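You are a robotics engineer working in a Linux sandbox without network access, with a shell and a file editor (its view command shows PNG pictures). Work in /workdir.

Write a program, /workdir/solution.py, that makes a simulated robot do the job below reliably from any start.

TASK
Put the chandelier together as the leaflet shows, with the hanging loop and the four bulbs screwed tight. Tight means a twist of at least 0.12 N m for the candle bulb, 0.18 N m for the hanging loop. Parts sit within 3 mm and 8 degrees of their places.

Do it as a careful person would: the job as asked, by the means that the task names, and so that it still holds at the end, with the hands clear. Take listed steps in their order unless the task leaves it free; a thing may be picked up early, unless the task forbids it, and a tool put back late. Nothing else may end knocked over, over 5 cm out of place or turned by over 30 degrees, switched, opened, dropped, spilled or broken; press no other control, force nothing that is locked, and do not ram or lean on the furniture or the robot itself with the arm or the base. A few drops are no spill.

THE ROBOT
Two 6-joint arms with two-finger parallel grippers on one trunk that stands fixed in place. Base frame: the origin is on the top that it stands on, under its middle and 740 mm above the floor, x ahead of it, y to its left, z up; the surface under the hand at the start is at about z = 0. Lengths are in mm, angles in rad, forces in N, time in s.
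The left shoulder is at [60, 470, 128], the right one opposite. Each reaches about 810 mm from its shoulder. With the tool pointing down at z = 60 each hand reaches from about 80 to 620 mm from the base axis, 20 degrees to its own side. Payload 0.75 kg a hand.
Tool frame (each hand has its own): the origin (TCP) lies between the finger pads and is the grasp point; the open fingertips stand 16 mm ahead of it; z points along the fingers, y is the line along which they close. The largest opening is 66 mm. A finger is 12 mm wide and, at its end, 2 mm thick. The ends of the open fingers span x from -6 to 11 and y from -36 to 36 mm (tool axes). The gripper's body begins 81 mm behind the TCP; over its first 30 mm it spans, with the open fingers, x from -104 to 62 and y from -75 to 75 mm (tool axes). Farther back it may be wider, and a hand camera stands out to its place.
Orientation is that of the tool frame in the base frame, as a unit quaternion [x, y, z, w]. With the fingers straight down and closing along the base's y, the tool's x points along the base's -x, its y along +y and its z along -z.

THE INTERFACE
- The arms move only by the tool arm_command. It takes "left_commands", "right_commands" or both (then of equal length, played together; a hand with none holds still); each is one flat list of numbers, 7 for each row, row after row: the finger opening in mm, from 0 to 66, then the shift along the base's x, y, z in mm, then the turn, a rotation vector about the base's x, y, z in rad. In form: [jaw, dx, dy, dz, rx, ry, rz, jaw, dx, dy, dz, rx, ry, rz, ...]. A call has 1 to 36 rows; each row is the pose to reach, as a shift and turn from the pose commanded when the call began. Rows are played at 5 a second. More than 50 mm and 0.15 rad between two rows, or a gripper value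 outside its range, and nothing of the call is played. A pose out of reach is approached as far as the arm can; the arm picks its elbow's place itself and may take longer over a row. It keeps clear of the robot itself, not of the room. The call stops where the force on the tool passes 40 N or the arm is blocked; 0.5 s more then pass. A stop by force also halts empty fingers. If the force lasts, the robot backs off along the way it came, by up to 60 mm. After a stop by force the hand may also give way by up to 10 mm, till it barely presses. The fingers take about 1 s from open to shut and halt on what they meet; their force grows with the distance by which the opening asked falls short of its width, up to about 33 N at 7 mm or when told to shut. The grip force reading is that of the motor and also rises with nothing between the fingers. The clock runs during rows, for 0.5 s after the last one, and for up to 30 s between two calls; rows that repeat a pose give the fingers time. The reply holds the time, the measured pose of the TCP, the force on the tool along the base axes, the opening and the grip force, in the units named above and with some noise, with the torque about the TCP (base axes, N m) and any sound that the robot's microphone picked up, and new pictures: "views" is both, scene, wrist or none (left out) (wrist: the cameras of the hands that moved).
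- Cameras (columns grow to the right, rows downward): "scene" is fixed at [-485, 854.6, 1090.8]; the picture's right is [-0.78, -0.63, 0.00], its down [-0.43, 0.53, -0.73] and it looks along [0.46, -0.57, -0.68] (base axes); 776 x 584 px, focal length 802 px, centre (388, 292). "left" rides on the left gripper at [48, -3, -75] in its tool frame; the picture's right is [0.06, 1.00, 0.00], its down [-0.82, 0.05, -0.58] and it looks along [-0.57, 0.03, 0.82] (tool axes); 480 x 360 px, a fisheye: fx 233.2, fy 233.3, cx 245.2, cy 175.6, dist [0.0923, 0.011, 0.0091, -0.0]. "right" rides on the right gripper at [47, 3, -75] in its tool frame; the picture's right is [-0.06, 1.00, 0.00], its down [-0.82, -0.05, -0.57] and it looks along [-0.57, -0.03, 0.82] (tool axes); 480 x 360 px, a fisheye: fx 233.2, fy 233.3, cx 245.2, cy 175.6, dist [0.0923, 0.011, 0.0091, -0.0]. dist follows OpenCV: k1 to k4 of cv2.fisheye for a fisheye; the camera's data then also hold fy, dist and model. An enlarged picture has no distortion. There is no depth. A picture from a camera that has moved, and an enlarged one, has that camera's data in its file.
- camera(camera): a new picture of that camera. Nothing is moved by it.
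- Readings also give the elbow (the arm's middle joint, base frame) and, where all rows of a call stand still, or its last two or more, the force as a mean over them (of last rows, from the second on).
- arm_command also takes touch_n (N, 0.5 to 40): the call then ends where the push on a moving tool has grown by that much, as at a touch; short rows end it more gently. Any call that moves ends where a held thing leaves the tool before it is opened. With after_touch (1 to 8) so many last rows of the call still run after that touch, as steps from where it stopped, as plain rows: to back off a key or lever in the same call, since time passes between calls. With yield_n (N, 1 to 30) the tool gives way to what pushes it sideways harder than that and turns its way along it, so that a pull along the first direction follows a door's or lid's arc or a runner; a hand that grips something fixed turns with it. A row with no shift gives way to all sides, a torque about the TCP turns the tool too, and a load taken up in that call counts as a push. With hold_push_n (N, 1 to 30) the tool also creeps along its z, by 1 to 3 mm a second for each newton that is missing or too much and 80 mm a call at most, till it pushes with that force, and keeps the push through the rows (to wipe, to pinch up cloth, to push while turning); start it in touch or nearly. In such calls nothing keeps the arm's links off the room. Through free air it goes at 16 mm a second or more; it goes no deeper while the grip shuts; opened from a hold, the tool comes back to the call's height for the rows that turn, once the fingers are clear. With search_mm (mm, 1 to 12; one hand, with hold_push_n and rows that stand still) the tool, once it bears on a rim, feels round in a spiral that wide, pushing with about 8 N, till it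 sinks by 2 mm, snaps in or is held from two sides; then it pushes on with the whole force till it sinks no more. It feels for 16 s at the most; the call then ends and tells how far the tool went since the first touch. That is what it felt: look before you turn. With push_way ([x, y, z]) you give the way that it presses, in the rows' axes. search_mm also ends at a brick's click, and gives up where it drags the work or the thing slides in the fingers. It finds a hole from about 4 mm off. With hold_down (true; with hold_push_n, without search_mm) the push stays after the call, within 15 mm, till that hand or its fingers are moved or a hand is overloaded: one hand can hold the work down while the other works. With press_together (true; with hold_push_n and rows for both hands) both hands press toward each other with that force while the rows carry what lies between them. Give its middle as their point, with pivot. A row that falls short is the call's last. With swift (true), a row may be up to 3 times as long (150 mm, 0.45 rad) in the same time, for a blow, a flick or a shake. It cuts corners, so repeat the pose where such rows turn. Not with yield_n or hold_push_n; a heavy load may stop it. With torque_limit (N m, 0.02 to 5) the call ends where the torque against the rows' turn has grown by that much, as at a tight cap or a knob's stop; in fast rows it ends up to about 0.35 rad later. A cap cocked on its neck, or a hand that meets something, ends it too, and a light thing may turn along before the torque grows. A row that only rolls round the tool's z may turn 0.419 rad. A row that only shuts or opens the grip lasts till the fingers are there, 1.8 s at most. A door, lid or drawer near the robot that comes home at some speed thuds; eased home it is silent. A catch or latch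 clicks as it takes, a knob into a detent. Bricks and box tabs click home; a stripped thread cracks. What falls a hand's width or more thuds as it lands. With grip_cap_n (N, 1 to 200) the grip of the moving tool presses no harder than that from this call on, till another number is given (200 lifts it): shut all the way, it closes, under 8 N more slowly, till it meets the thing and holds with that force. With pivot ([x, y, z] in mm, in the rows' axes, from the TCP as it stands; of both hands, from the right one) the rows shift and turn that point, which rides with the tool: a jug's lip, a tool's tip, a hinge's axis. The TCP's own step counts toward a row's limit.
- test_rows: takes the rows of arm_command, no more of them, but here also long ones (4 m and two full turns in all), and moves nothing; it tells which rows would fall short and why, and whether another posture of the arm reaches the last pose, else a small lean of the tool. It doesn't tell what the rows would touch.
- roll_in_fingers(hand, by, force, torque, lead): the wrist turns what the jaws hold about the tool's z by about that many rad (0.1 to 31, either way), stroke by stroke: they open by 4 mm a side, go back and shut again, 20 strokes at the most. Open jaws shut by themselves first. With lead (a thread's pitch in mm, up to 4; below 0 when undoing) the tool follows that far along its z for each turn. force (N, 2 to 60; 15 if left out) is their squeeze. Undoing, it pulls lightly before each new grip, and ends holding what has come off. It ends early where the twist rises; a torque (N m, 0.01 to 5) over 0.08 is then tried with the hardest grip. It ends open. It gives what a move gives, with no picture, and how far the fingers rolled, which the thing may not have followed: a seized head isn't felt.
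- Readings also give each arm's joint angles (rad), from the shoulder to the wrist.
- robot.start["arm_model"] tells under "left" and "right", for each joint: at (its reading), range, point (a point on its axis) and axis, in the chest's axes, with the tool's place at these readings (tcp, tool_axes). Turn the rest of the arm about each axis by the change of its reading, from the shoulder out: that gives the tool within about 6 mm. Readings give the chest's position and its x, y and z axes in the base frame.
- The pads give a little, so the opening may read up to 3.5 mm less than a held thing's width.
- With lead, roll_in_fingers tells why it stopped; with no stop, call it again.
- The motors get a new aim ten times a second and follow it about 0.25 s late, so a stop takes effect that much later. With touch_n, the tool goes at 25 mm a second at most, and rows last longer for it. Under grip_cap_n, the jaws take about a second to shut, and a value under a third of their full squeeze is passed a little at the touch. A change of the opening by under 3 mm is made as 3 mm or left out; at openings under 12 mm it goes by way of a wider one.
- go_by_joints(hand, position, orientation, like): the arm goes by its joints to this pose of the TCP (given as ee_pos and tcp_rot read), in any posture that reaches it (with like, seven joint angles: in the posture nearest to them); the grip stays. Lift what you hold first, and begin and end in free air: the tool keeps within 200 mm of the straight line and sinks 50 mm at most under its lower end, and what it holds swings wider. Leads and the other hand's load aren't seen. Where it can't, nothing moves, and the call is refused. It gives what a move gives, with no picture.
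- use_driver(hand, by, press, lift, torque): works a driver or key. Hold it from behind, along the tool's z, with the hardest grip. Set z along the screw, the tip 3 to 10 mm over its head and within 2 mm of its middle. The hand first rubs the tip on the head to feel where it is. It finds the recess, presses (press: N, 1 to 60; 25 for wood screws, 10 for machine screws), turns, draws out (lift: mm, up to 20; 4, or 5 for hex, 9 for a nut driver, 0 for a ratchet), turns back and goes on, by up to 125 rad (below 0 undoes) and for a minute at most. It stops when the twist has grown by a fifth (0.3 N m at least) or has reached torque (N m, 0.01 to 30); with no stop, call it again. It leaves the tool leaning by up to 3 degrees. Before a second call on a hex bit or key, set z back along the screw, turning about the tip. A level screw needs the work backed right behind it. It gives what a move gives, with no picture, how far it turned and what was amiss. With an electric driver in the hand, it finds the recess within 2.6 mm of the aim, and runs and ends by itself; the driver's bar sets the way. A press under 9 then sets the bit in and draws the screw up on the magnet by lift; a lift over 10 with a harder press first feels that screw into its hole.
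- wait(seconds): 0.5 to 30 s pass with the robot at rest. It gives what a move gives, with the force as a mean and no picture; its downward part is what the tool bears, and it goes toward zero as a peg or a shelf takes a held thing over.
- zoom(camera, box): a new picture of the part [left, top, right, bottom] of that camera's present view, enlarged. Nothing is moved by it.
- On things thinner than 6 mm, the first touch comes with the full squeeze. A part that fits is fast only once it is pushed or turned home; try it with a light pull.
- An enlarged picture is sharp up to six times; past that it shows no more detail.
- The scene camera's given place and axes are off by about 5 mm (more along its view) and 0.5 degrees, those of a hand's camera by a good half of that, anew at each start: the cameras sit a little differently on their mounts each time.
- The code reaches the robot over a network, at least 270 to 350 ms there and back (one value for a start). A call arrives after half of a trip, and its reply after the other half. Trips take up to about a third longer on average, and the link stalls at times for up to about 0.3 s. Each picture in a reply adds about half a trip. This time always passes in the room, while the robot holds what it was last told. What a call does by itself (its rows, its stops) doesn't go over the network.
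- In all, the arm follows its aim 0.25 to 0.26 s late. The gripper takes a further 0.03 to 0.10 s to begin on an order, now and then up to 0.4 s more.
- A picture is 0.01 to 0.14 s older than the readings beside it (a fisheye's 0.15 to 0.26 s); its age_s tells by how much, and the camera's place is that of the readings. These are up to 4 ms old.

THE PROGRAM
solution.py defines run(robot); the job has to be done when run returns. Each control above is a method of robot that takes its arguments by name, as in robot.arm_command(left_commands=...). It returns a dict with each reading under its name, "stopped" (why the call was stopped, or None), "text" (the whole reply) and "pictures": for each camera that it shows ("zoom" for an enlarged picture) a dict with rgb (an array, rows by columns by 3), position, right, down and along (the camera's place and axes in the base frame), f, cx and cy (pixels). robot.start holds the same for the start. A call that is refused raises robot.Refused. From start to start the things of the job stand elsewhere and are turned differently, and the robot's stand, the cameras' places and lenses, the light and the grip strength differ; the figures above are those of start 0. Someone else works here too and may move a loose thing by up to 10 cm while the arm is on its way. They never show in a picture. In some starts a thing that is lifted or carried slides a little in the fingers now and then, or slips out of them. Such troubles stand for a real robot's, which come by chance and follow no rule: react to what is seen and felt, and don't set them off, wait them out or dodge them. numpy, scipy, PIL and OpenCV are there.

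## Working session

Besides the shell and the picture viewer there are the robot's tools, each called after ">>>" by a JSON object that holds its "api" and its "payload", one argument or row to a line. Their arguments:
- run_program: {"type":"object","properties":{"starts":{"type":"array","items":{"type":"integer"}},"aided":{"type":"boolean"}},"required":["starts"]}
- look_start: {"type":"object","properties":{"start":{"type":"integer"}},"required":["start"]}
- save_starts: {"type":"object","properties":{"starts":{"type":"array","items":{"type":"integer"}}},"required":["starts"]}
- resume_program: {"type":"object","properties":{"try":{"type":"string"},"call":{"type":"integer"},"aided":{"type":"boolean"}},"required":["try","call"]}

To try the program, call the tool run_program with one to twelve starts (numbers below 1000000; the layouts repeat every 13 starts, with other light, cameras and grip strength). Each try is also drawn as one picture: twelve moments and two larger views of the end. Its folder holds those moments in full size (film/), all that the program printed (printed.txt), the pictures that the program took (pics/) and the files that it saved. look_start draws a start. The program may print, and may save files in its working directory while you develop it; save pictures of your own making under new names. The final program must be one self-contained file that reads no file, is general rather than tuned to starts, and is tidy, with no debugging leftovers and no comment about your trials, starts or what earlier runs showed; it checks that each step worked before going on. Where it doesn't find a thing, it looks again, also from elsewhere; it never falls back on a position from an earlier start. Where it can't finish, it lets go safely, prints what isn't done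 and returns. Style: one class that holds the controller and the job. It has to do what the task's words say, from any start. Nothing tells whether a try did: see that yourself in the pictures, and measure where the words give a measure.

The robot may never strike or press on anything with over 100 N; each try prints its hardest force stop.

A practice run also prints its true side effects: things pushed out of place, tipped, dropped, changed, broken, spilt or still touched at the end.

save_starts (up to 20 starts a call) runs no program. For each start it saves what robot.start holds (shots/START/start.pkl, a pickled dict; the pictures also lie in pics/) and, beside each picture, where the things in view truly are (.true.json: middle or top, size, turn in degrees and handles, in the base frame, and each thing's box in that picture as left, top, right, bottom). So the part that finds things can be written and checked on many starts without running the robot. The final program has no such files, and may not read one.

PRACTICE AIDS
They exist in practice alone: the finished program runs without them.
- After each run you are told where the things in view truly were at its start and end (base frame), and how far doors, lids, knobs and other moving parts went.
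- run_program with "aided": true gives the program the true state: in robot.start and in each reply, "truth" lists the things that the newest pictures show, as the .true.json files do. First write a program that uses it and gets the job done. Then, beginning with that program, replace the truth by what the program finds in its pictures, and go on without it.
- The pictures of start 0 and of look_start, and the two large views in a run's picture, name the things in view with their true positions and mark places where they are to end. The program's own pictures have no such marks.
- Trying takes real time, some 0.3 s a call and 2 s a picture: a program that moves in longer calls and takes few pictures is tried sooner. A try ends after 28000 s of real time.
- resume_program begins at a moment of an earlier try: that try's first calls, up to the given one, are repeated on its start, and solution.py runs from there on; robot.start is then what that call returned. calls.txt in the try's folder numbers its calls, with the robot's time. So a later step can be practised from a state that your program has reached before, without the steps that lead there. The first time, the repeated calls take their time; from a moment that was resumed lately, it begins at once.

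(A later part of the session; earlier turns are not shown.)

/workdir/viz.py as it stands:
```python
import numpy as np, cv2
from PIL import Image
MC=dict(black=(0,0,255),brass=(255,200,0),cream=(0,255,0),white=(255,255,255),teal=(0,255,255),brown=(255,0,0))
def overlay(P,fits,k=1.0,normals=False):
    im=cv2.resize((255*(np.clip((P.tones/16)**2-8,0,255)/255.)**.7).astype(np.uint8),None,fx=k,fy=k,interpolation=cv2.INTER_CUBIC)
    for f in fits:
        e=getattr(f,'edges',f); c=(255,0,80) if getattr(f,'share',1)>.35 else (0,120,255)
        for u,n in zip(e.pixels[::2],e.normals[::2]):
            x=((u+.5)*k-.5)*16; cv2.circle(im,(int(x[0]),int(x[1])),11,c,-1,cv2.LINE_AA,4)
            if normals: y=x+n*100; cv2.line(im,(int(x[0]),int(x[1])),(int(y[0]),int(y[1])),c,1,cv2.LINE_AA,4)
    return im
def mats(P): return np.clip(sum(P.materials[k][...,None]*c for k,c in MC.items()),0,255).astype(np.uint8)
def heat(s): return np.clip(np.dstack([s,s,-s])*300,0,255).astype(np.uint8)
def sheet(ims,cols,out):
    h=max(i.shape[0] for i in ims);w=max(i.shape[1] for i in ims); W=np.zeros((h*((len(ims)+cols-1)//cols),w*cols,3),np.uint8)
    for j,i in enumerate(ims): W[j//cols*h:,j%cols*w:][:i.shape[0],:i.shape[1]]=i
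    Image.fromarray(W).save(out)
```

```bash
cd /workdir && sed -n 830,1170p core.py
```

```text
    def readings_for(self, arm, tool, near):
        """What the joints will read when the tool truly has this pose."""
        errors = arm.errors[:6] + arm.errors[6:12]
        return solve(arm, pose(-arm.errors[12:]) @ tool, near + errors) - errors

    def stretch(self, arm, tool):
        """The way from the shoulder to the wrist when the tool has this pose."""
        wrist = apply(tool @ inverse(arm.home), arm.points[4])
        return wrist - arm.errors[12:] - arm.points[1]

    def posture(self, arm, tool):
        """The joint readings for a pose of the tool, or None if the arm cannot take it with ease."""
        stretch = self.stretch(arm, tool)
        if np.linalg.norm(stretch) > REACH or np.linalg.norm(stretch[:2]) < 90:
            return None
        before = self.stretch(arm, arm.home)
        swing = np.arctan2(stretch[1], stretch[0]) - np.arctan2(before[1], before[0])
        joints = np.array([arm.at[0] + swing * arm.axes[0, 2], 0, 1.5, 0, 1.4, 0])
        reached, jacobian, _ = forward(arm, joints)
        joints[5] = difference(tool, reached)[3:] @ jacobian[3:, 5]
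        joints = self.readings_for(arm, tool, joints)
        joints[5] = (joints[5] + np.pi) % (2 * np.pi) - np.pi
        free = (joints > arm.limits[:, 0] + 0.15).all() and (joints < arm.limits[:, 1] - 0.15).all()
        return joints if free and abs(joints[3]) < 1.3 and joints[4] > 0.35 else None

    def lag_terms(self, arm, joints):
        """How far each joint rests from its command is linear in the arm's 'lag': an offset of the
        commanded pose, a drift of each joint, and the sag of shoulder and elbow."""
        tool, jacobian, _ = forward(arm, joints)
        offset = np.linalg.solve(jacobian, block_diag(np.eye(3), tool[:3, :3]))
        return np.hstack([offset, np.eye(6), np.diag(jacobian[2] / 500)[:, 1:3]])

    def command_for(self, arm, joints):
        return joints + self.lag_terms(arm, joints) @ arm.lag

    def learn_lag(self, arm, command):
        terms, noise = self.lag_terms(arm, arm.joints), np.diag(SCATTER ** 2)
        arm.lag_spread[6:12, 6:12] += 0.5 * noise
        gain = arm.lag_spread @ terms.T @ np.linalg.inv(terms @ arm.lag_spread @ terms.T + noise)
        arm.lag = arm.lag + gain @ (command - self.command_for(arm, arm.joints))
        arm.lag_spread -= gain @ terms @ arm.lag_spread

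    def rows(self, arm, aims):
        return {arm.name + "_commands": [float(v) for aim in aims for v in (arm.order, *difference(aim, arm.aim))]}

    def allowed(self, arm, tools):
        """Whether the robot would take these poses one after the other without coming near itself."""
        joints = [self.posture(arm, tool) for tool in tools]
        if any(angles is None for angles in joints):
            return False
        aims = [forward(arm, self.command_for(arm, angles))[0] for angles in joints]
        return "short" not in self.robot.test_rows(**self.rows(arm, aims))["text"]

    def send(self, arm, aims, **options):
        """Plays a row for each commanded pose, and more where the step would be too long."""
        steps = [step for start, goal in zip([arm.aim, *aims], aims) for step in line(start, goal, 45, 0.14)]
        for first in range(0, len(steps), 36):
            reply = self.read(self.robot.arm_command(**self.rows(arm, steps[first:first + 36]), **options))
            arm.aim = steps[first:first + 36][-1]
            if "out of reach" in reply["text"]:
                reply["stopped"] = "out of reach"
            if reply["stopped"]:
                arm.aim = forward(arm, self.command_for(arm, arm.joints))[0]
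                arm.lag_spread[:6, :6] += np.diag(np.square([3] * 3 + [0.01] * 3))
                break
        for hand in self.arms:
            if hand.load is not None and hand.order == 0 and not self.holds(hand, hand.load.kind):
                raise Setback(f"the {hand.load.kind} has slipped out of the fingers")
        return reply

    def holds(self, arm, kind):
        """Whether the fingers have shut on something about as wide as a part of this kind."""
        return arm.order == 0 and -8 < arm.opening - GRIPS[kind].width < 2

    def drive(self, arm, tools, learn=True, **options):
        """Takes the tool through these poses. Each joint is commanded past its friction in the way
        it goes, and at the end to the middle of that slack, where it stays put."""
        start = joints = anchor = arm.joints
        way, aims = np.zeros(6), []
        for tool in tools:
            joints = self.readings_for(arm, tool, joints)
            moving = np.abs(joints - anchor) > 0.001
            way, anchor = np.where(moving, np.sign(joints - anchor), way), np.where(moving, joints, anchor)
            command = self.command_for(arm, joints)
            aims.append(command + way * arm.slack)
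        reply = self.send(arm, [forward(arm, aim)[0] for aim in [*aims, aims[-1], aims[-1], command]], **options)
        short = joints - arm.joints
        if learn and not reply["stopped"] and np.abs(short).max() < 0.06:
            self.learn_lag(arm, command)
            if np.abs(joints - start).max() < 0.08:
                arm.slack = np.clip(arm.slack + 0.2 * way * short, 0.4 * SLACK, 2 * SLACK)
        return reply

    def slide(self, arm, goal, step=12):
        """Moves the tool along a straight line."""
        self.move(arm, line(self.where(arm), goal, step))

    def press(self, arm, goal, step, **options):
        """Moves the tool along a straight line on which it may meet something."""
        return self.drive(arm, line(self.where(arm), goal, step), learn=False, **options)

    def tip(self, arm):
        """The point that has to be placed exactly, in the tool's axes: the foot of the load, or the TCP."""
        return np.zeros(3) if arm.load is None else arm.load.pose[:3, 3]

    def fine_line(self, arm, way):
        """Poses that shift the tip a short way by the shoulder and the wrist alone. The waist and
        the elbow, whose friction would throw it aside, stay put."""
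        tool, change = self.locate(arm)
        joints = change[:, arm.slot][:, [1, 3, 4]]
        angles = np.linalg.solve((carry(tool[:3, :3] @ self.tip(arm)) @ joints)[:3], way)
        return line(tool, nudged(tool, joints @ angles), 1.5)

    def settle(self, arm, goal, tolerance):
        """Brings the tool to rest at a pose, with its tip within the tolerance sideways."""
        for _ in range(7):
            tool = self.where(arm)
            way, tilt = apply(goal, self.tip(arm)) - apply(tool, self.tip(arm)), np.linalg.norm(difference(goal, tool)[3:])
            way[2] *= abs(way[2]) > 1.8
            if np.linalg.norm(way) < tolerance and tilt < 0.035:
                break
            self.move(arm, self.fine_line(arm, way) if np.linalg.norm(way) < 4 and tilt < 0.025 else line(tool, goal, 12))

    def sink(self, arm, point, enough):
        """Lowers the tip toward a point, till it is less than 'enough' above it. Where friction
        keeps it short, a little more is asked for."""
        for extra in (0, 2.5, 5):
            way = point - apply(self.where(arm), self.tip(arm))
            if way[2] > -enough:
                break
            self.drive(arm, self.fine_line(arm, way - extra * UP), learn=False)

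    def set_fingers(self, arm, opening, force=None, rows=6):
        arm.order = opening
        return self.send(arm, [arm.aim] * rows, **({"grip_cap_n": force} if force else {}))

    def obstacles(self, without=()):
        """Upright cylinders (x, y, radius, bottom, top) around all that stands on the table."""
        cylinders = list(self.fixtures)
        for body in self.known():
            if not any(body is other or body.parent is other for other in without):
                whole = self.where(body)
                for piece in PIECES[body.kind]:
                    rims = apply(whole @ piece.place, piece.rims)
                    middle = rims.mean(0)
                    radius = np.linalg.norm((rims - middle)[:, :2], axis=1).max()
                    cylinders.append((*middle[:2], radius, -50, rims[:, 2].max()))
                if body is self.frame:
                    cylinders += [(*apply(whole, share * post[:3, 3])[:2], 10, -50, SHOULDER)
                                  for post in POSTS for share in (0.4, 0.6, 0.8)]
        return np.array(cylinders)

    def balls(self, tool, opening, load=None):
        """Balls (x, y, z, radius) that fill a hand at this pose, and its load."""
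        fingers = FINGER_BALLS + [0, opening / 2, 0, 0]
        balls = np.vstack([fingers, fingers * [1, -1, 1, 1], HAND_BALLS])
        if load is not None:
            rims = np.vstack([apply(load.pose @ piece.place, piece.rims) for piece in PIECES[load.kind]])
            balls = np.vstack([balls, np.column_stack([rims, np.zeros(len(rims))])])
        return np.column_stack([apply(tool, balls[:, :3]), balls[:, 3]])

    def limbs(self, arm):
        """Cylinders around an arm's hand and forearm."""
        points = forward(arm, arm.joints)[2]
        forearm = np.column_stack([np.linspace(points[2], points[4], 6), np.full(6, 35)])
        x, y, z, radius = np.vstack([self.balls(self.where(arm), arm.opening, arm.load), forearm]).T
        return np.column_stack([x, y, radius, z - radius, z + radius])

    def room(self, points, cylinders):
        """How far each point is from the nearest cylinder, or from the leaflet."""
        aside = np.linalg.norm(points[:, None, :2] - cylinders[:, :2], axis=-1) - cylinders[:, 2]
        over = np.maximum(points[:, 2:] - cylinders[:, 4], cylinders[:, 3] - points[:, 2:])
        room = (np.hypot(np.maximum(aside, 0), np.maximum(over, 0)) + np.minimum(np.maximum(aside, over), 0)).min(1)
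        if self.leaflet is None:
            return room
        along, aside, off = apply(inverse(self.leaflet @ pose(axes=turn([0, -LEAFLET.slope, 0]))), points).T
        beyond = np.maximum([-along, along - LEAFLET.length, np.abs(aside) - LEAFLET.width / 2, off], 0)
        return np.minimum(room, np.linalg.norm(beyond, axis=0))

    def gaps(self, tool, opening, cylinders, load=None):
        """How far each ball of the hand, and of its load, is from the nearest obstacle."""
        balls = self.balls(tool, opening, load)
        return self.room(balls[:, :3], cylinders) - balls[:, 3]

    def route(self, arm, goal, joints, height):
        """Poses that rise to a height, as far as the arm reaches, cross over and sink to the goal."""
        start = self.where(arm)
        span = np.linalg.norm((goal - start)[:2, 3])
        count = int(max(span / 24, np.abs(joints - arm.joints).max() / 0.085)) + 3
        shares = (1 - np.cos(np.linspace(0, np.pi, count + 1))) / 2
        level = []
        for share in shares:
            between = arm.joints + share * (joints - arm.joints) + arm.errors[:6] + arm.errors[6:12]
            tool = pose(start[:3, 3] + share * (goal - start)[:3, 3], forward(arm, between)[0][:3, :3])
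            stretch = self.stretch(arm, tool)
            room = np.sqrt(max((REACH + 10) ** 2 - stretch[:2] @ stretch[:2], 0)) - stretch[2]
            level.append(raised(tool, np.clip(height - tool[2, 3], 0, max(room, 0))))
        return line(start, level[0], 20)[:-1], level, line(level[-1], goal, 16)

    def travel(self, arm, goal, first=True, lowest=90):
        """Goes to a pose by the lowest route that keeps well clear of everything. If this arm
        comes first, the other one makes way for it, unless it holds the frame."""
        joints, other, routes = self.posture(arm, goal), self.other(arm), []
        if joints is None:
            raise Setback(f"the {arm.name} arm cannot reach {goal[:3, 3].round()}")
        first = first and (other.order > 0 or other.load is not None)
        cylinders = self.obstacles([arm]) if first else np.vstack([self.obstacles([arm, other]), self.limbs(other)])
        for height in range(lowest, 340, 30):
            up, across, down = self.route(arm, goal, joints, height)
            gap = min(self.gaps(tool, arm.opening, cylinders, arm.load).min() for tool in across)
            routes.append((min(round(gap), 35), -height, up + across + down))
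            if gap >= 35:
                break
        route = max(routes, key=lambda entry: entry[:2])[2]
        balls, limbs = np.vstack([self.balls(tool, OPEN) for tool in route]), self.limbs(other)
        apart = np.linalg.norm(balls[:, None, :2] - limbs[:, :2], axis=-1) - limbs[:, 2] - balls[:, 3:]
        if first and apart.min() < 30:
            self.park(other)
        self.move(arm, route)

    def move(self, arm, tools, **options):
        """Drives through free air, where nothing should stop the arm."""
        reply = self.drive(arm, tools, **options)
        if reply["stopped"]:
            raise Setback(f"the {arm.name} arm was stopped: {reply['stopped']}")

    def park(self, arm, lowest=90):
        goal = pose((260, np.sign(arm.points[1, 1]) * 430, 240), hand_axes(0, 0))
        if np.linalg.norm((self.where(arm) - goal)[:3, 3]) > 20:
            self.travel(arm, goal, False, lowest)

    def azimuth(self, arm, point):
        return np.arctan2(*(point - arm.points[1])[1::-1])

    def view_pose(self, arm, target, distance, swing, lean, ahead=0.4):
        """A pose of the tool from which its camera sees the target at this angle ahead of the fingers."""
        axes = hand_axes(self.azimuth(arm, target) + swing, lean)
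        return pose(target - axes @ (arm.mount[:3, 3] + distance * turn([0, -ahead, 0])[:, 2]), axes)

    # ------------------------------------------------------------ Finding things

    def views(self, arm, entries):
        """Takes the hand to each of these views (target, distance, swing, lean) that it can reach."""
        for target, distance, swing, lean in entries:
            tool = self.view_pose(arm, target, distance, swing * np.sign(arm.points[1, 1]), lean)
            if self.posture(arm, tool) is not None and self.gaps(tool, OPEN, self.obstacles([arm])).min() > 20:
                self.travel(arm, tool, lowest=90 if self.leaflet is not None else 180)
                yield tool

    def find_frame_from(self, arm):
        """Finds the frame, wherever it stands, and sees it from three sides. This also measures
        the errors of the arm. Gives the pictures that showed it."""
        pictures = []
        for distance, swing, lean in FRAME_VIEWS:
            middle = np.array([190.0, 0, 0]) if self.frame.pose is None else self.frame.pose[:3, 3]
            for _ in self.views(arm, [(middle + 60 * UP, distance, swing, lean)]):
                picture = self.take_picture(arm)
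                score, place = find_frame(picture)
                if score > 0.22:
                    if self.frame.pose is None:
                        self.assume(self.frame, None, place, [40, 40, 0.3, 0.002, 0.002, 0.2])
                    quarters = round(difference(self.frame.pose, place)[5] / (np.pi / 2))
                    self.match([picture], (self.frame, place @ pose(axes=turn(quarters * np.pi / 2 * UP))))
                    pictures += [picture] * bool(self.frame.seen > 0.5)
            if len(pictures) == 3:
                break
        if len(pictures) < 2:
            raise Setback(f"the {arm.name} camera does not find the frame")
        return pictures

    def scan(self, arm, turned_by=0.0):
        """Pictures of an arm's half of the table."""
        side = np.sign(arm.points[1, 1])
        entries = [(np.array([x, side * y, 10.0]), 330, swing + turned_by, lean) for x, y, swing, lean in TABLE_VIEWS]
        return [self.look(arm) for _ in self.views(arm, entries)]

    def survey(self):
        """Finds the frame, the leaflet and the parts."""
        pictures = []
        for arm in self.arms:
            self.park(arm, 290)
        for arm in self.arms:
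            pictures += self.find_frame_from(arm) + self.scan(arm)
            self.park(arm, 180)
        for picture in pictures:
            arm = picture.arm
            tool = pose(arm.errors[12:]) @ forward(arm, picture.joints + arm.errors[:6])[0]
            picture.pose, picture.mount = tool @ arm.camera.pose, arm.camera.pose
        score, place = find_leaflet(pictures)
        self.leaflet = place if score > 0.3 else None
        self.spot(pictures)
        self.search(pictures=pictures)
        self.fixtures += [(*part.pose[:2, 3], 34, -50, 20) for part in self.loose("bulb")]

    def loose(self, kind=None):
        """The parts that are known to be on the table."""
        return [part for part in self.parts if part.pose is not None and part.parent is None and kind in (None, part.kind)]

    def missing(self):
        return [part for part in self.parts if part.pose is None]

    def spot(self, pictures):
        """Gives the missing parts the free places where the pictures show such a part best."""
        for part in self.missing():
            piece, stance = PIECES[part.kind][0], pose(IN_RACK * UP * (part.kind == "bulb"))
            middle = apply(stance, piece.middle)
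            for picture in pictures:
                if part.kind not in picture.maps:
                    picture.maps[part.kind] = on_table(picture, presence(picture, piece, stance), middle[2])
            scores = fused([picture.maps[part.kind] for picture in pictures])
            places, scores = TABLE[scores > 0.23], scores[scores > 0.23]
            free = self.room(places + middle, self.obstacles()) > GRIPS[part.kind].width / 2 - 5
            if free.any():
                place = pose(places[free][scores[free].argmax()]) @ stance
                if part.kind == "loop":
                    cell = tuple(((place[:2, 3] - TABLE[0, 0, :2]) // CELL).astype(int))
                    showing = [picture for picture in pictures if np.isfinite(picture.maps["loop"][cell])]
                    place = self.fit_ring(showing, place, HEADINGS[:18])
                self.assume(part, None, place, [4, 4, 0.2, 0.002, 0.002, 0.15 * (part.kind == "loop")])

    def search(self, near=None, pictures=()):
        """Looks for the missing parts, first around a place and then all over the table."""
        pictures = list(pictures)
        arms = self.arms if near is None else sorted(self.arms, key=lambda arm: np.linalg.norm(arm.points[1] - near))
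        if near is not None:
            entries = [(near * [1, 1, 0], 300, swing, lean) for swing, lean in ((-0.9, -0.2), (0, -0.1), (0.9, -0.2))]
            pictures += [self.look(arms[0]) for _ in self.views(arms[0], entries)]
            self.spot(pictures)
        for turned_by in (0.5, -0.5):
            for arm in arms:
                if self.missing():
                    pictures += self.scan(arm, turned_by)
                    self.spot(pictures)

    # ------------------------------------------------------------ Planning

    def over(self, seat, height):
        """The point at this height on a seat's axis."""
        return apply(self.where(seat.parent) @ seat.place, height * UP)

    def around(self, point, without=()):
```

```bash
cd /workdir && cat src/p8_handle.py
```

```text
    # ------------------------------------------------------------ Planning

    def over(self, seat, height):
        """The point at this height on a seat's axis."""
        return apply(self.where(seat.parent) @ seat.place, height * UP)

    def around(self, point, without=()):
        """The obstacles other than those that stand at this point."""
        cylinders = self.obstacles(without)
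        return cylinders[np.linalg.norm(cylinders[:, :2] - point[:2], axis=1) > 8]

    def grip_pose(self, kind, position, heading, lean):
        """The tool's pose when it grips a part of this kind that stands at this position."""
        axes, grip = hand_axes(heading, lean), GRIPS[kind]
        return pose(position + grip.height * UP - axes @ grip.point, axes)

    def crowding(self, arm, tool, opening, cylinders, margin=0):
        """How poor a pose is, by its nearness to things and to the limits of the arm."""
        stretch = self.stretch(arm, tool)
        swing = abs(np.angle(-complex(*tool[:2, 0]) / complex(*stretch[:2])))
        if np.linalg.norm(stretch) > REACH - 2 or swing > 2.75:
            return np.inf
        gaps = self.gaps(tool, opening, cylinders) - margin
        return (np.inf if gaps.min() < 0 else np.exp(-gaps / 7).sum() + 0.02 * swing ** 2
                + np.exp((np.linalg.norm(stretch) - REACH) / 15) + np.exp((150 - np.linalg.norm(stretch[:2])) / 25))

    def stances(self, arm, kind, position, lean, rise, opening, cylinders, headings=HEADINGS, slant=False):
        """The ways to grip a part at this position and 'rise' higher up, as (cost, heading), best first."""
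        found = []
        for heading in headings:
            tool = self.grip_pose(kind, position, heading, lean)
            cost = self.crowding(arm, drawn_back(tool, rise) if slant else raised(tool, rise), opening, cylinders)
            found.append((cost + self.crowding(arm, tool, opening, cylinders) if cost < np.inf else cost, heading))
        return sorted(entry for entry in found if entry[0] < np.inf)

    def grips(self, arm, part, lean):
        """The ways to pick a part up, those like an earlier attempt last. The fingers have to pass
        on either side of the loop's ring."""
        place, headings, grip = self.where(part), HEADINGS, GRIPS[part.kind]
        if part.kind == "loop":
            headings = np.arctan2(place[1, 0], place[0, 0]) + np.linspace(-0.5, 0.5, 9) + np.c_[[0, np.pi]]
        ways = self.stances(arm, part.kind, place[:3, 3], lean, self.hover(part.kind), min(grip.width + 16, OPEN),
                            self.obstacles([part]), np.ravel(headings), lean < 0)
        return sorted((cost + sum(3 * np.exp(-3 * np.linalg.norm(hand_axes(heading, lean) - axes)) for axes in part.tried),
                       heading) for cost, heading in ways)

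    def approach(self, plan, height):
        """The tool's pose at this height above its grip on the part. A hand that leans backward,
        to keep off the arm's own foot, comes in along its fingers."""
        tool = self.grip_pose(plan.part.kind, self.where(plan.part)[:3, 3], plan.heading, plan.lean)
        return drawn_back(tool, height) if plan.lean < 0 else raised(tool, height)

    def hover(self, kind):
        """How far above its grip the hand waits for a look at a part."""
        return max(apply(piece.place, piece.rims)[:, 2].max() for piece in PIECES[kind]) - GRIPS[kind].height + 35

    def deliveries(self, arm, seat, lean):
        """The ways to bring a part down onto a seat."""
        grip = GRIPS[seat.kind]
        position = self.over(seat, seat.rest + grip.drop)
        return self.stances(arm, seat.kind, position, lean, seat.entry + 20 - seat.rest - grip.drop,
                            min(grip.width + 8, OPEN), self.around(position, [arm]))

    def plan(self, parts, seat):
        """The best way to take one of these parts to a seat, or None."""
        plans = []
        for arm in self.arms:
            for lean in LEANS:
                for delivery, _ in self.deliveries(arm, seat, lean)[:1]:
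                    plans += [Record(cost=cost + delivery + (1.5 if lean > 0 else 4) * lean ** 2, arm=arm, part=part,
                                     lean=lean, heading=heading)
                              for part in parts for cost, heading in self.grips(arm, part, lean)[:5]]
        for plan in sorted(plans, key=lambda entry: entry.cost)[:40]:
            inward = pose(-3 * unit((self.where(plan.part)[:3, 3] - plan.arm.points[1]) * [1, 1, 0]))
            heights = np.linspace(self.hover(plan.part.kind), -3, 8)
            if self.allowed(plan.arm, [inward @ self.approach(plan, height) for height in heights]):
                return plan
        return None

    def free_spots(self, part):
        """Seats on the bare table, the roomiest and nearest first. For a bulb, the empty holes of the rack."""
        if part.kind == "bulb":
            taken = np.reshape([bulb.pose[:3, 3] for bulb in self.loose("bulb")], (-1, 3))
            return [Record(kind="bulb", parent=None, place=pose(hole), entry=20.0, rest=IN_RACK)
                    for hole in self.holes[::-1] if (np.linalg.norm(taken - hole, axis=1) > 30).all()]
        spots = np.mgrid[20:400:20, -400:401:20, 0:1].reshape(3, -1).T.astype(float)
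        feet = np.min([np.linalg.norm((spots - arm.points[1])[:, :2], axis=1) for arm in self.arms], axis=0)
        room = np.minimum(self.room(spots, self.obstacles([part])), feet - 150)
        order = np.argsort(0.03 * np.linalg.norm(spots - self.where(part)[:3, 3], axis=1) - np.minimum(room, 70))
        return [Record(kind=part.kind, parent=None, place=pose(spots[k]), entry=0.0, rest=0.0)
                for k in order if room[k] > 40][:60:12]

    def watch(self, arm, target):
        """Takes a hand to where its camera sees from the side what the other hand does at this
        point. Tells whether there is such a place."""
        limbs, here, options = self.limbs(self.other(arm)), self.where(arm), []
        cylinders = np.vstack([self.obstacles(self.arms), limbs + [0, 0, 0, -200, 200]])
        screens = np.vstack([self.around(target, self.arms), limbs])
        for distance, swing, lean in SIDE_VIEWS:
            tool = self.view_pose(arm, target, distance, swing, lean, 1.1 - lean)
            cost = self.crowding(arm, tool, OPEN, cylinders, 25)
            if cost < np.inf:
                sight = target + np.linspace(60 / distance, 1, 24)[:, None] * ((tool @ arm.mount)[:3, 3] - target)
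                options.append((cost + np.exp((15 - self.room(sight, screens).min()) / 10) + distance / 300
                                + np.linalg.norm((tool - here)[:3, 3]) / 1500, tool))
        for _, tool in sorted(options, key=lambda entry: entry[0])[:12]:
            if self.allowed(arm, [tool]):
                arm.order = OPEN
                self.travel(arm, tool, False)
                return True
        return False

    # ------------------------------------------------------------ Handling

    def pick(self, plan):
        """Picks a part up from the table, or from a seat on which it sits badly."""
        arm, part, grip = plan.arm, plan.part, GRIPS[plan.part.kind]
        rise, slant = self.hover(part.kind), plan.lean < 0 and part.parent is None
        part.tried.append(hand_axes(plan.heading, plan.lean))
        arm.order = OPEN
        self.travel(arm, self.approach(plan, rise))
        self.doubt(part, [3, 3, 0, 0, 0, 0.1 * (part.kind == "loop")])
        self.look(arm)
        self.look_at(part, arm)
        arm.order = min(grip.width + 16, OPEN)
        self.settle(arm, self.approach(plan, rise - 12), 2)
        self.slide(arm, self.approach(plan, 6), 8)
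        self.settle(arm, self.approach(plan, 0), 1.5)
        self.doubt(part, [1, 1, 0, 0, 0, 0])
        self.look_at(part, arm)
        self.settle(arm, self.approach(plan, 0), 0.8)
        self.set_fingers(arm, 0, grip.force, 8)
        self.take_hold(arm, part)
        tool = raised(self.where(arm), 4)
        self.move(arm, [tool, *line(tool, drawn_back(tool, rise - 12) if slant else raised(tool, 20), 6)])

    def look_at(self, part, arm):
        """A close look at a part that is to be gripped. If it is not there, it counts as missing."""
        if not self.look_closely([arm], apply(self.where(part), GRIPS[part.kind].height * UP), [part], 75):
            self.lose(part)
            raise Setback(f"the {part.kind} is not where it was expected")

    def unseat(self, part):
        for seat in self.seats:
            if seat.part is part:
                seat.part, seat.done = None, False

    def lose(self, part):
        self.unseat(part)
        part.last = self.where(part)
        part.pose, part.parent, part.tried = None, None, []

    def take_hold(self, arm, part):
        """The fingers have centred the part between them."""
        if not self.holds(arm, part.kind):
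            raise Setback(f"the fingers did not shut on the {part.kind}")
        if part.kind == "bulb":
            self.holes.append(self.where(part)[:3, 3] * [1, 1, 0])
        self.unseat(part)
        held = inverse(self.where(arm)) @ self.where(part)
        axis, centre = held[:3, 2], apply(held, GRIPS[part.kind].height * UP)
        axes = turn(np.cross(axis, unit(axis * [1, 0, 1]))) @ held[:3, :3]
        held = pose(centre * [1, 0, 1] - GRIPS[part.kind].height * axes[:, 2], axes)
        self.assume(part, arm, held, [1.5, 0.6, 1.5, 0.015, 0.04, 0.03 * (part.kind == "loop")])
        arm.load, part.puts = part, 0

    def lean(self, arm):
        """How far the hand leans when its load is upright."""
        return np.arctan2(-arm.load.pose[0, 2], -arm.load.pose[2, 2])

    def carry_pose(self, arm, position, heading):
        """The tool's pose that holds its load upright at this position."""
        axes = hand_axes(heading, self.lean(arm))
        axes = turn(np.cross(axes @ arm.load.pose[:3, 2], UP)) @ axes
        return pose(position - axes @ arm.load.pose[:3, 3], axes)

    def enter(self, arm, seat, goal, eyes):
        """Brings the load onto its rod or post, or into its socket. goal(height) is the tool's pose for it."""
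        part, lean, depth = arm.load, self.lean(arm), min(seat.entry - seat.rest + 1, 8)
        for attempt in range(6):
            self.doubt(part, [2, 0.2, 2, 0.005, 0.08, 0.03 * (part.kind == "loop")])
            self.doubt(self.frame, [1, 1, 0, 0, 0, 0.01])
            if not self.look_closely(eyes, self.over(seat, seat.entry + 15), [part, seat.parent or part]):
                raise Setback(f"the {part.kind} or its seat is not where it was expected")
            if abs(self.lean(arm) - lean) > 0.15:
                raise Setback(f"the {part.kind} has turned in the fingers")
            self.settle(arm, goal(seat.entry + 6), 1.0)
            self.look_closely(eyes, self.over(seat, seat.entry + 10), [part])
            aside = pose(turn(2.1 * attempt * UP)[0] * (attempt > 1))
            self.settle(arm, aside @ goal(seat.entry + 6), 0.6)
            self.sink(arm, apply(aside, self.over(seat, seat.entry - depth)), depth - 4)
            self.doubt(part, [1, 0.1, 1.5, 0.005, 0.06, 0])
            self.doubt(self.frame, [0.7, 0.7, 0, 0, 0, 0.007])
            seen = self.look_closely(eyes, self.over(seat, seat.entry + 5), [part])
            x, y, z = apply(inverse(self.where(seat.parent) @ seat.place), self.where(part)[:3, 3])
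            if seen and np.hypot(x, y) < 2.5 and z < seat.entry - 2.5:
                return
            self.press(arm, raised(self.where(arm), max(seat.entry + 15 - z, 10)), 5)
        raise Setback(f"the {part.kind} does not go onto its seat")

    def lower(self, arm, seat, goal):
        """Lowers the load to where it is let go. The joints' friction can feel like a first touch."""
        height = seat.rest + GRIPS[seat.kind].drop
        for force in (18, 22, 26):
            self.press(arm, goal(height), 5, touch_n=force)
            if self.where(arm.load)[2, 3] < self.over(seat, height + 8)[2]:
                return self.sink(arm, self.over(seat, height), 2)
        self.press(arm, goal(seat.entry + 20), 5)
        raise Setback(f"the {seat.kind} sticks on its way down")

    def put(self, arm, seat):
        """Sets the load down on a seat and makes sure that it sits there. Each new try comes from another side."""
        part, ways = arm.load, self.deliveries(arm, seat, self.lean(arm))
        part.puts += 1
        if not ways:
            raise Setback(f"the {part.kind} cannot be brought to its seat as it is held")
        eyes, heading = [arm], ways[min(3 * (part.puts - 1), len(ways) // 2)][1]

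        def goal(height):
            return self.carry_pose(arm, self.over(seat, height), heading)

        self.travel(arm, goal(seat.entry + 20))
        if seat.entry > seat.rest:
            eyes += [self.other(arm)] * self.watch(self.other(arm), self.over(seat, seat.entry + 10))
            self.enter(arm, seat, goal, eyes)
        self.lower(arm, seat, goal)
        self.set_fingers(arm, min(GRIPS[part.kind].width + 6, OPEN))
        arm.load = None
        self.leave(part, self.where(part), seat)
        self.slide(arm, raised(self.where(arm), max(seat.entry - seat.rest, self.hover(part.kind) - 20) + 20), 10)
        if not (self.look_closely(eyes, self.over(seat, seat.rest + 25), [part]) and self.sits(seat)):
            raise Setback(f"the {part.kind} does not sit as it should")

    def leave(self, part, start, seat):
        """A part is taken to have dropped from this pose onto a seat."""
        start = inverse(self.where(seat.parent)) @ start
        place = pose(apply(seat.place, seat.rest * UP), turn(np.arctan2(start[1, 0], start[0, 0]) * UP))
        self.assume(part, seat.parent, place, [1, 1, 2, 0.02, 0.02, 0.05 * (part.kind == "loop")])
        self.doubt(self.frame, [1, 1, 0, 0, 0, 0.01])
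        seat.part, part.tried = part, []

    def sits(self, seat):
        """Whether the part on a seat is within 3 mm and 8 degrees of its place. One that is still to
        be screwed down, or that stands on the table, only has to be there."""
        if seat.parent is None or seat.kind in THREADS and not seat.done:
            return True
        place = inverse(seat.place) @ seat.part.pose
        height = THREADS[seat.kind].home if seat.kind in THREADS else seat.rest
        return np.linalg.norm(place[:3, 3] - height * UP) < 3 and place[2, 2] > np.cos(np.radians(8))

    # ------------------------------------------------------------ Screwing

    def steady_frame(self, arm):
        """Grips a post, clear of where the other hand turns above the rod."""
        options = []
        for post in POSTS:
            foot = (self.frame.pose @ post)[:3, 3]
            for lean in (0.4, -0.2, -0.4):
                for cost, heading in self.stances(arm, "post", foot, lean, 50, 44, self.around(foot)):
                    balls = apply(inverse(self.frame.pose) @ self.grip_pose("post", foot, heading, lean), HAND_BALLS[:, :3])
                    gaps = np.hypot(np.maximum(np.hypot(*balls.T[:2]) - 110, 0), np.maximum(235 - balls[:, 2], 0))
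                    options.append((cost + np.exp((25 + HAND_BALLS[:, 3] - gaps) / 10).sum(), post, heading, lean))
        if not options:
            raise Setback("no post of the frame can be held")
        _, post, heading, lean = min(options, key=lambda entry: entry[0])

        def goal(height):
            return raised(self.grip_pose("post", (self.frame.pose @ post)[:3, 3], heading, lean), height)

        arm.order = 44
        self.travel(arm, goal(55))
        if not self.look_closely([arm], goal(0)[:3, 3], [self.frame]):
            raise Setback("the frame is not where it was expected")
        self.settle(arm, goal(45), 2)
        self.slide(arm, goal(0), 8)
        self.settle(arm, goal(0), 0.8)
        self.set_fingers(arm, 0, GRIPS["post"].force, 8)
        if not self.holds(arm, "post"):
            raise Setback("the fingers did not shut on the post")

    def withdraw(self, arm, opening):
        """Opens the fingers and lifts them clear of what they stood around."""
        self.set_fingers(arm, opening)
        self.slide(arm, raised(self.where(arm), 65), 10)

    def stroke_arc(self, arm, seat):
        """The headings at which a stroke begins and ends. The fingers have to stand on either side of the loop's ring."""
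        end = self.azimuth(arm, self.over(seat, 0)) - STROKE / 2
        if seat.kind == "loop":
            ring = self.where(seat.part)[:2, 0]
            return end + STROKE - (end + STROKE - np.arctan2(ring[1], ring[0])) % np.pi, end
        return end + STROKE, end

    def screwing_arm(self, seat):
        """The arm that can best turn the part on this seat."""
        position, costs = self.over(seat, seat.rest), []
        for arm in self.arms:
            headings = self.azimuth(arm, position) + np.linspace(-STROKE / 2, STROKE / 2, 9)
            ways = self.stances(arm, seat.kind, position, 0, self.hover(seat.kind), SCREW_OPENING,
                                self.around(position), headings)
            costs.append(sum(cost for cost, _ in ways) if len(ways) == len(headings) else np.inf)
        if min(costs) == np.inf:
            raise Setback(f"no arm can turn the {seat.kind}")
        return self.arms[np.argmin(costs)]

    def screw_pose(self, seat, heading, rise=0.0):
        return self.grip_pose(seat.kind, self.over(seat, seat.part.pose[2, 3] + rise), heading, 0)

    def heading(self, arm, near):
        """The heading of a hand, within half a turn of the given one."""
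        return near + np.angle(-complex(*self.where(arm)[:2, 0]) / np.exp(1j * near))

    def regrip(self, arm, seat):
        """Turns the open fingers back around the part on a seat, and shuts them on it."""
        part, (start, end) = seat.part, self.stroke_arc(arm, seat)
        headings = np.arange(start, self.heading(arm, end + STROKE / 2), -0.135)[::-1]
        if len(headings) > 1:
            self.move(arm, [self.screw_pose(seat, heading) for heading in headings])
        self.doubt(self.frame, [0.7, 0.7, 0, 0, 0, 0.01])
        if not self.look_closely([arm], self.over(seat, part.pose[2, 3] + 20), [part]):
            raise Setback(f"the {part.kind} is no longer on its seat")
        if part.kind == "loop":
            start += np.angle(np.exp(2j * (self.stroke_arc(arm, seat)[0] - start))) / 2
        self.settle(arm, self.screw_pose(seat, start), 0.8)
        self.set_fingers(arm, 0, GRIPS[part.kind].force, 7)
        if not self.holds(arm, part.kind):
            raise Setback(f"the fingers did not shut on the {part.kind}")
        return start, end

    def wind(self, arm):
        """Turns the wrist on by a small step and gives the twist that it then reads."""
        return self.send(arm, [arm.aim @ pose(axes=turn(0.03 * UP))] * 2)[arm.name + "_moment"][2]

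    def stroke(self, arm, seat, home, friction):
        """Turns the part on a seat as far as the wrist goes, while easing the seat back toward its
        home. Tells whether the part then resists the full twist beyond the wrist's own friction."""
        part, thread, (start, end) = seat.part, THREADS[seat.kind], self.regrip(arm, seat)
        back = home - self.over(seat, 0)
        back *= 2 / max(np.linalg.norm(back), 2)
        angles = np.linspace(0, start - end, int((start - end) / 0.125) + 2)[1:]
        reply = self.drive(arm, [pose(back * angle / angles[-1])
                                 @ self.screw_pose(seat, start - angle, -1 - thread.pitch * angle / (2 * np.pi))
                                 for angle in angles], learn=False, torque_limit=thread.stop)
        tight = "torque" in (reply["stopped"] or "") and any(self.wind(arm) > friction + thread.twist for _ in range(12))
        angle = start - self.heading(arm, end + STROKE / 2)
        self.set_fingers(arm, SCREW_OPENING, rows=4)
        part.pose = raised(part.pose, -thread.pitch * angle / (2 * np.pi)) @ pose(axes=turn(-angle * UP))
        self.doubt(part, [0.2, 0.2, 0.4, 0.01, 0.01, 0.15 * (part.kind == "loop")])
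        return tight and part.pose[2, 3] < thread.home + 2

    def screw(self, seat):
        """Screws the part on a seat down till it is tight. The frame is held against the loop's twist."""
        thread, arm, rise = THREADS[seat.kind], self.screwing_arm(seat), self.hover(seat.kind)
        other, start, home = self.other(arm), self.stroke_arc(arm, seat)[0], self.over(seat, 0)
        if seat.kind == "loop":
            self.steady_frame(other)
        elif np.linalg.norm(self.limbs(other)[:, :2] - home[:2], axis=1).min() < 180:
            self.park(other)
        arm.order = SCREW_OPENING
        self.travel(arm, self.screw_pose(seat, start, rise))
        if not self.look_closely([arm], self.over(seat, seat.rest + 20), [seat.part]):
            raise Setback(f"the {seat.kind} is no longer on its seat")
        friction = np.mean([self.wind(arm) for _ in range(4)][1:])
        self.settle(arm, self.screw_pose(seat, start, rise - 12), 2)
        self.slide(arm, self.screw_pose(seat, start), 8)
        strokes = round(2 * (seat.rest - thread.home) / thread.pitch) + 8
        if not any(self.stroke(arm, seat, home, friction) for _ in range(strokes)):
            raise Setback(f"the {seat.kind} does not become tight")
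        self.withdraw(arm, SCREW_OPENING)
        if seat.kind == "loop":
            self.withdraw(other, 44)
```

```bash
cd /workdir && cat src/p9_job.py; cat devfull.py
```

```text
    # ------------------------------------------------------------ The job

    def fetch(self, seat):
        """Puts a part on this seat. If no arm can take one there, then one of them, or a part that
        stands in the way, is only moved to a better place."""
        for arm in self.arms:
            if arm.load is not None:
                if arm.load.kind == seat.kind and arm.load.puts < 3:
                    return self.put(arm, seat)
                self.set_down(arm)
        if seat.part is None and not self.loose(seat.kind):
            self.search()
        parts = self.loose(seat.kind) if seat.part is None else [seat.part]
        if not parts:
            raise Setback(f"no {seat.kind} is to be found")
        crowd = sorted(self.loose(), key=lambda part: np.linalg.norm((part.pose - self.where(parts[0]))[:2, 3]))[:4]
        for choice, target in [(parts, seat)] + [([part], spot) for part in crowd for spot in self.free_spots(part)]:
            plan = self.plan(choice, target)
            if plan is not None:
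                self.pick(plan)
                return self.put(plan.arm, target)
        raise Setback(f"no {seat.kind} can be taken to its seat")

    def complete(self, seat):
        """Does one step of the leaflet. After the last one it looks the result over."""
        if seat.part is None or not self.sits(seat):
            self.fetch(seat)
        if seat.part is not None and seat.kind in THREADS:
            self.screw(seat)
        seat.done = seat.part is not None
        if not self.to_do():
            self.inspect()

    def to_do(self):
        return [seat for seat in self.seats if not seat.done]

    def inspect(self):
        """Looks the frame over with the empty hands. A part that is not seen on its seat counts as
        missing, unless another one sits above it; a screwed one that is not home has to be screwed on."""
        seats = [seat for seat in self.seats[::-1] if seat.part is not None]
        bodies, shares = [self.frame] + [seat.part for seat in seats], []
        self.doubt(self.frame, [3, 3, 0, 0, 0, 0.03])
        self.doubt(self.loop, [0, 0, 0, 0, 0, 0.4 * (self.loop.parent is self.frame)])
        for arm in self.arms:
            if arm.load is None:
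                self.park(self.other(arm))
                middle, arm.order = self.frame.pose[:3, 3] + 70 * UP, OPEN
                for _ in self.views(arm, [(middle, *view) for view in FRAME_VIEWS[:3]]):
                    self.look_closely([arm], middle, bodies, 170)
                    shares.append([body.seen for body in bodies])
        seen = overall(shares or [[0]]) > 0.4
        if not seen[0]:
            self.doubt(self.frame, [40, 40, 0, 0, 0, 0.2])
            self.find_frame_from(next(arm for arm in self.arms if arm.load is None))
            raise Setback("the frame has been moved")
        for seat, there in zip(seats, seen[1:]):
            if not there and not any(upper.part is not None and upper.place is seat.place and upper.rest > seat.rest
                                     for upper in seats):
                self.lose(seat.part)
            elif seat.kind in THREADS:
                seat.done &= self.sits(seat)

    def set_down(self, arm):
        """Puts the load back on the table or in its rack, so that it can be gripped anew. One that
        cannot be stood upright is laid down as it is held."""
        part, spots = arm.load, self.free_spots(arm.load)
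        for spot in spots:
            if part.puts < 6 and self.deliveries(arm, spot, self.lean(arm)):
                return self.put(arm, spot)
        for spot in spots:
            tool = pose(self.over(spot, 100), hand_axes(self.azimuth(arm, self.over(spot, 0)), 0))
            if self.allowed(arm, [tool]):
                self.travel(arm, tool)
                self.press(arm, raised(tool, -self.balls(tool, arm.opening, part)[:, 2].min()), 5, touch_n=18)
                self.set_fingers(arm, OPEN)
                self.lose(part)
                arm.load = None
                return self.slide(arm, tool)
        raise Setback(f"there is no place to set the {part.kind} down")

    def free_hands(self):
        """Notes what has slipped away, lets go of the frame and its parts, and lifts the empty hands clear."""
        self.read(self.robot.wait(seconds=0.5))
        for arm in self.arms:
            if arm.load is not None and not self.holds(arm, arm.load.kind):
                self.lose(arm.load)
                arm.load = None
        for arm in self.arms:
            tool = self.where(arm)
            if arm.load is None and arm.order == 0:
                self.set_fingers(arm, min(arm.opening + 6, OPEN))
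            if arm.load is None and tool[2, 3] < 180:
                at_frame = self.frame.pose is not None and np.linalg.norm((tool - self.frame.pose)[:2, 3]) < 140
                self.press(arm, raised(tool, 50) if at_frame else drawn_back(tool, 40), 8)

    def recover(self):
        """After a setback, frees the hands and finds out anew where things are. A part that was
        lost above its seat may have dropped onto it."""
        self.free_hands()
        for part in self.missing():
            for seat in self.to_do():
                if (part.last is not None and seat.part is None and seat.kind == part.kind
                        and np.linalg.norm((self.over(seat, 0) - part.last[:3, 3])[:2]) < 15):
                    self.leave(part, part.last, seat)
        self.inspect()
        for part in self.parts:
            if part.pose is None and part.last is not None:
                self.search(part.last[:3, 3])

    def retire(self, arm):
        """Empties a hand and takes it out of the way."""
        self.free_hands()
        if arm.load is not None:
            self.set_down(arm)
        self.park(arm)

    def attempt(self, action, *arguments, times=1):
        """Tries an action up to so many times, and tells whether it worked."""
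        for _ in range(times):
            try:
                action(*arguments)
                return True
            except (Setback, self.robot.Refused) as setback:
                print(f"Setback: {setback}.")
        return False

    def assemble(self):
        """Does the steps in their order and leaves the hands clear."""
        ready = self.attempt(self.survey, times=3)
        while ready and self.to_do() and self.to_do()[0].attempts < 12:
            seat = self.to_do()[0]
            seat.attempts += 1
            ready = self.attempt(self.complete, seat) or self.attempt(self.recover, times=4)
        for arm in self.arms:
            self.attempt(self.retire, arm, times=8)
        left = [seat.kind for seat in self.to_do()]
        print("Not done: " + ", ".join(left) + "." if left else "The chandelier is put together.")


def run(robot):
    Assembler(robot).assemble()
"""dev wrapper for whole runs: compact log, overlays, snapshots for resume"""
import os; os.environ.setdefault('OMP_NUM_THREADS','1'); os.environ.setdefault('OPENBLAS_NUM_THREADS','1')
import sys,time,pickle,traceback; sys.path.insert(0,'/workdir')
from core import *
import viz
cv2.setNumThreads(1)
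exec(open('/workdir/devlog.py').read())
np.set_printoptions(suppress=True,linewidth=200,precision=1)
NM={'drip dish':'dish','candle collar':'collar','candle sleeve':'sleeve','center vase':'vase','neck bead':'bead','candle bulb':'bulb'}
class Full(Assembler):
    base=0
    def __init__(s,robot):
        s.np=0; s.init(robot); super().__init__(s.log)
    def init(s,robot):
        s.log=s.robot=_Log(robot); os.makedirs('ov',exist_ok=True); os.makedirs('st',exist_ok=True); s.f=open('dev.txt','w',buffering=1); s.truth=None; s.last=robot.start
    def p(s,*a): print(f'[{s.base+s.log.n-1}]',*a,file=s.f)
    def read(s,r):
        s.last=r
        if r.get('stopped'): s.p('  STOPPED',r['stopped'][:110])
        for l in r['text'].split('\n'):
            if 'sound' in l.lower() or 'heard' in l.lower(): s.p('  SOUND',l[:100])
        return super().read(r)
    def match(s,Ps,*a,**k):
        fits=super().match(Ps,*a,**k); s.fits=fits
        if not getattr(s,'quiet',0): s.show(Ps,fits)
        return fits
    def show(s,Ps,fits):
        for P in Ps:
            F=[f for f in fits if f.picture is P]; s.np+=1
            viz.Image.fromarray(viz.overlay(P,F)).save(f'ov/{s.np:03d}.jpg',quality=88)
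            s.p(f'    pic {s.np}',P.arm.name[0],' '.join(f'{b.kind}:{share_found([f for f in F if f.body is b]):.2f}' for b in s.known() if any(f.body is b for f in F)))
    def match_load(s,Ps,part):
        s.quiet=1; s.n_hyp=0
        try: super().match_load(Ps,part)
        finally: s.quiet=0
        s.show(Ps,[f for P in Ps for f in s.observe(P,s.spread,3)]); s.p(f'    load seen {part.seen:.2f}','searched' if s.n_hyp else '')
    def restore(s,x): s.n_hyp+=1; super().restore(x)
    def take_picture(s,*a,**k):
        P=super().take_picture(*a,**k); return P
    def fr(s): return f'frame {s.frame.pose[:2,3]} {np.degrees(turn_vector(s.frame.pose[:3,:3])[2]):.1f}'
    def held(s,a):
        b=a.load; return f'held {apply(b.pose,GRIPS[b.kind].height*UP)} lean {np.arctan2(-b.pose[0,2],-b.pose[2,2]):.2f} w {a.opening} f {s.last[a.name+"_grasp_force"]}'
    def survey(s):
        super().survey(); s.p('SURVEY',s.fr(),'leaflet',None if s.leaflet is None else s.leaflet[:2,3],[(b.kind,None if b.pose is None else b.pose[:2,3].round().tolist()) for b in s.parts],'t',s.last['clock'])
    def save(s,name):
        pickle.dump(dict({k:v for k,v in s.__dict__.items() if k not in('robot','log','f','last','survey','look_closely','fits')},base=s.base+s.log.n-1),open(f'st/{name}.pkl','wb'))
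    def complete(s,seat):
        k=[i for i,x in enumerate(s.seats) if x is seat][0]
        if seat.attempts==1: s.save(k)
        s.k=k; s.p('STEP',k,seat.kind,'t',s.last.get('clock'),'cpu',round(time.process_time())); super().complete(seat)
    def pick(s,p):
        s.p(' pick',p.part.kind,p.arm.name,s.where(p.part)[:2,3],'lean',p.lean,'hd',round(np.degrees(p.heading)),'cost',round(p.cost,2)); super().pick(p); s.p(' picked',s.held(p.arm))
    def settle(s,a,goal,tol):
        n=s.log.n; super().settle(a,goal,tol); t=s.where(a); s.p('   settle',tol,'n',s.log.n-n,'err',apply(t,s.tip(a))-apply(goal,s.tip(a)),f'{np.linalg.norm(difference(t,goal)[3:]):.3f}')
    def watch(s,a,t):
        r=super().watch(a,t); s.p('  watch',r,a.name,s.where(a.camera)[:3,3]-t); return r
    def enter(s,a,seat,goal,eyes):
        s.seat=seat; super().enter(a,seat,goal,eyes); s.p('  entered')
    def look_closely(s,arms,t,bodies,*k):
        r=super().look_closely(arms,t,bodies,*k); b=bodies[0]; txt=''
        if b.kind!='frame':
            P=inverse(s.frame.pose)@s.where(b); q=min((P[:3,3]-x.place[:3,3] for x in s.seats),key=np.linalg.norm); txt=f'{b.kind} at {q} tilt {np.degrees(P[:2,2])} '+(s.held(b.parent) if b.parent is not None and b.parent.kind=='hand' else '')
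        s.p('   look',r,txt,s.fr(),'F',s.last[arms[0].name+'_contact_force']); return r
    def leave(s,part,start,seat):
        s.p('  let go at',start[:3,3]-s.over(seat,seat.rest),'table' if seat.parent is None else ''); super().leave(part,start,seat)
    def attempt(s,action,*a,**k):
        def logged(*a):
            try: action(*a)
            except (Setback,s.robot.Refused) as e: s.p('SETBACK in',action.__name__,':',str(e)[:300]); raise
        return super().attempt(logged,*a,**k)
    def inspect(s):
        s.p(' inspect'); seats=[x for x in s.seats if x.part is not None]; parts=[x.part for x in seats]; s.sc=[]
        def lk(*a): r=Assembler.look_closely(s,*a); s.sc.append([b.seen for b in [s.frame]+parts]); return r
        s.look_closely=lk
        try: super().inspect()
        finally: del s.look_closely
        sc=np.array(s.sc); s.p(' INSPECTED',len(sc),' '.join(f'{b.kind}:{m:.2f}'+('' if b.pose is not None else '(LOST)') for b,m in zip([s.frame]+parts,sc.mean(0)+sc.max(0))),'todo',len(s.to_do()))
        s.p('   places',' '.join(f'{x.kind}{(inverse(x.place)@x.part.pose)[:3,3]}' for x in seats if x.part is not None))
    def screw(s,seat):
        s.save('screw%d'%[i for i,x in enumerate(s.seats) if x is seat][0]); s.p(' SCREW'); super().screw(seat)
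    def drive(s,a,tools,*k,**o):
        r=super().drive(a,tools,*k,**o)
        if 'torque_limit' in o: s.p('  stroke',a.name,'q6',a.joints[5].round(2),'M',r[a.name+'_moment'],'F',r[a.name+'_contact_force'],'w',a.opening)
        return r
    def wind(s,a):
        m=super().wind(a); s.p('   wind',m); return m
    def recover(s,*a):
        s.p(' recover'); s.save(f'setback{s.base+s.log.n-1}'); super().recover(*a)
    def set_down(s,a): s.p(' set down',a.load.kind); super().set_down(a)
    def search(s,*a,**k):
        s.p(' search',[b.kind for b in s.missing()]); super().search(*a,**k); s.p(' searched, missing',[b.kind for b in s.missing()])
    def park(s,a,*k): s.p('  park',a.name); super().park(a,*k)
def restore(robot,path,cls=Full):
    A=cls.__new__(cls); A.__dict__.update(pickle.load(open(path,'rb'))); A.init(robot); A.survey=lambda: None; return A
def go(A):
    try: A.assemble()
    except Exception: traceback.print_exc(file=A.f); print(traceback.format_exc()[-600:])
    A.p('END t',A.last.get('clock'),'cpu',round(time.process_time()),'pics',A.np)

class Faulty(Full):
    """injects faults: {step: kind}"""
    faults={}
    def fault(s,kind):
        if s.faults.get(getattr(s,'k',None))==kind: del s.faults[s.k]; s.p('FAULT',kind); return True
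    def fetch(s,seat):
        if s.fault('phantom'):
            part=s.loose(seat.kind)[0]; s.lose(part); part.last=pose(s.over(seat,130)); raise Setback('phantom')
        super().fetch(seat)
    def enter(s,a,seat,*k):
        if s.fault('enter'): raise Setback('injected before entry')
        if s.fault('down'): a.load.puts=3; raise Setback('injected: set down')
        if s.fault('dropon'):
            super().enter(a,seat,*k); a.order=min(GRIPS[seat.kind].width+12,66); s.send(a,[a.aim]*6); raise Setback('dropped on seat')
        super().enter(a,seat,*k)
    def sits(s,seat):
        if seat.parent is not None and seat.kind not in THREADS and s.fault('reseat'): s.again=2
        if getattr(s,'again',0) and seat.kind not in THREADS: s.again-=1; return False
        return super().sits(seat)
    def wind(s,a):
        if a.order==0 and s.fault('screw'): raise Setback('injected in screw')
        return super().wind(a)
    def regrip(s,a,seat):
        r=super().regrip(a,seat)
        if s.fault('regrip'): raise Setback('injected in regrip')
        return r
```

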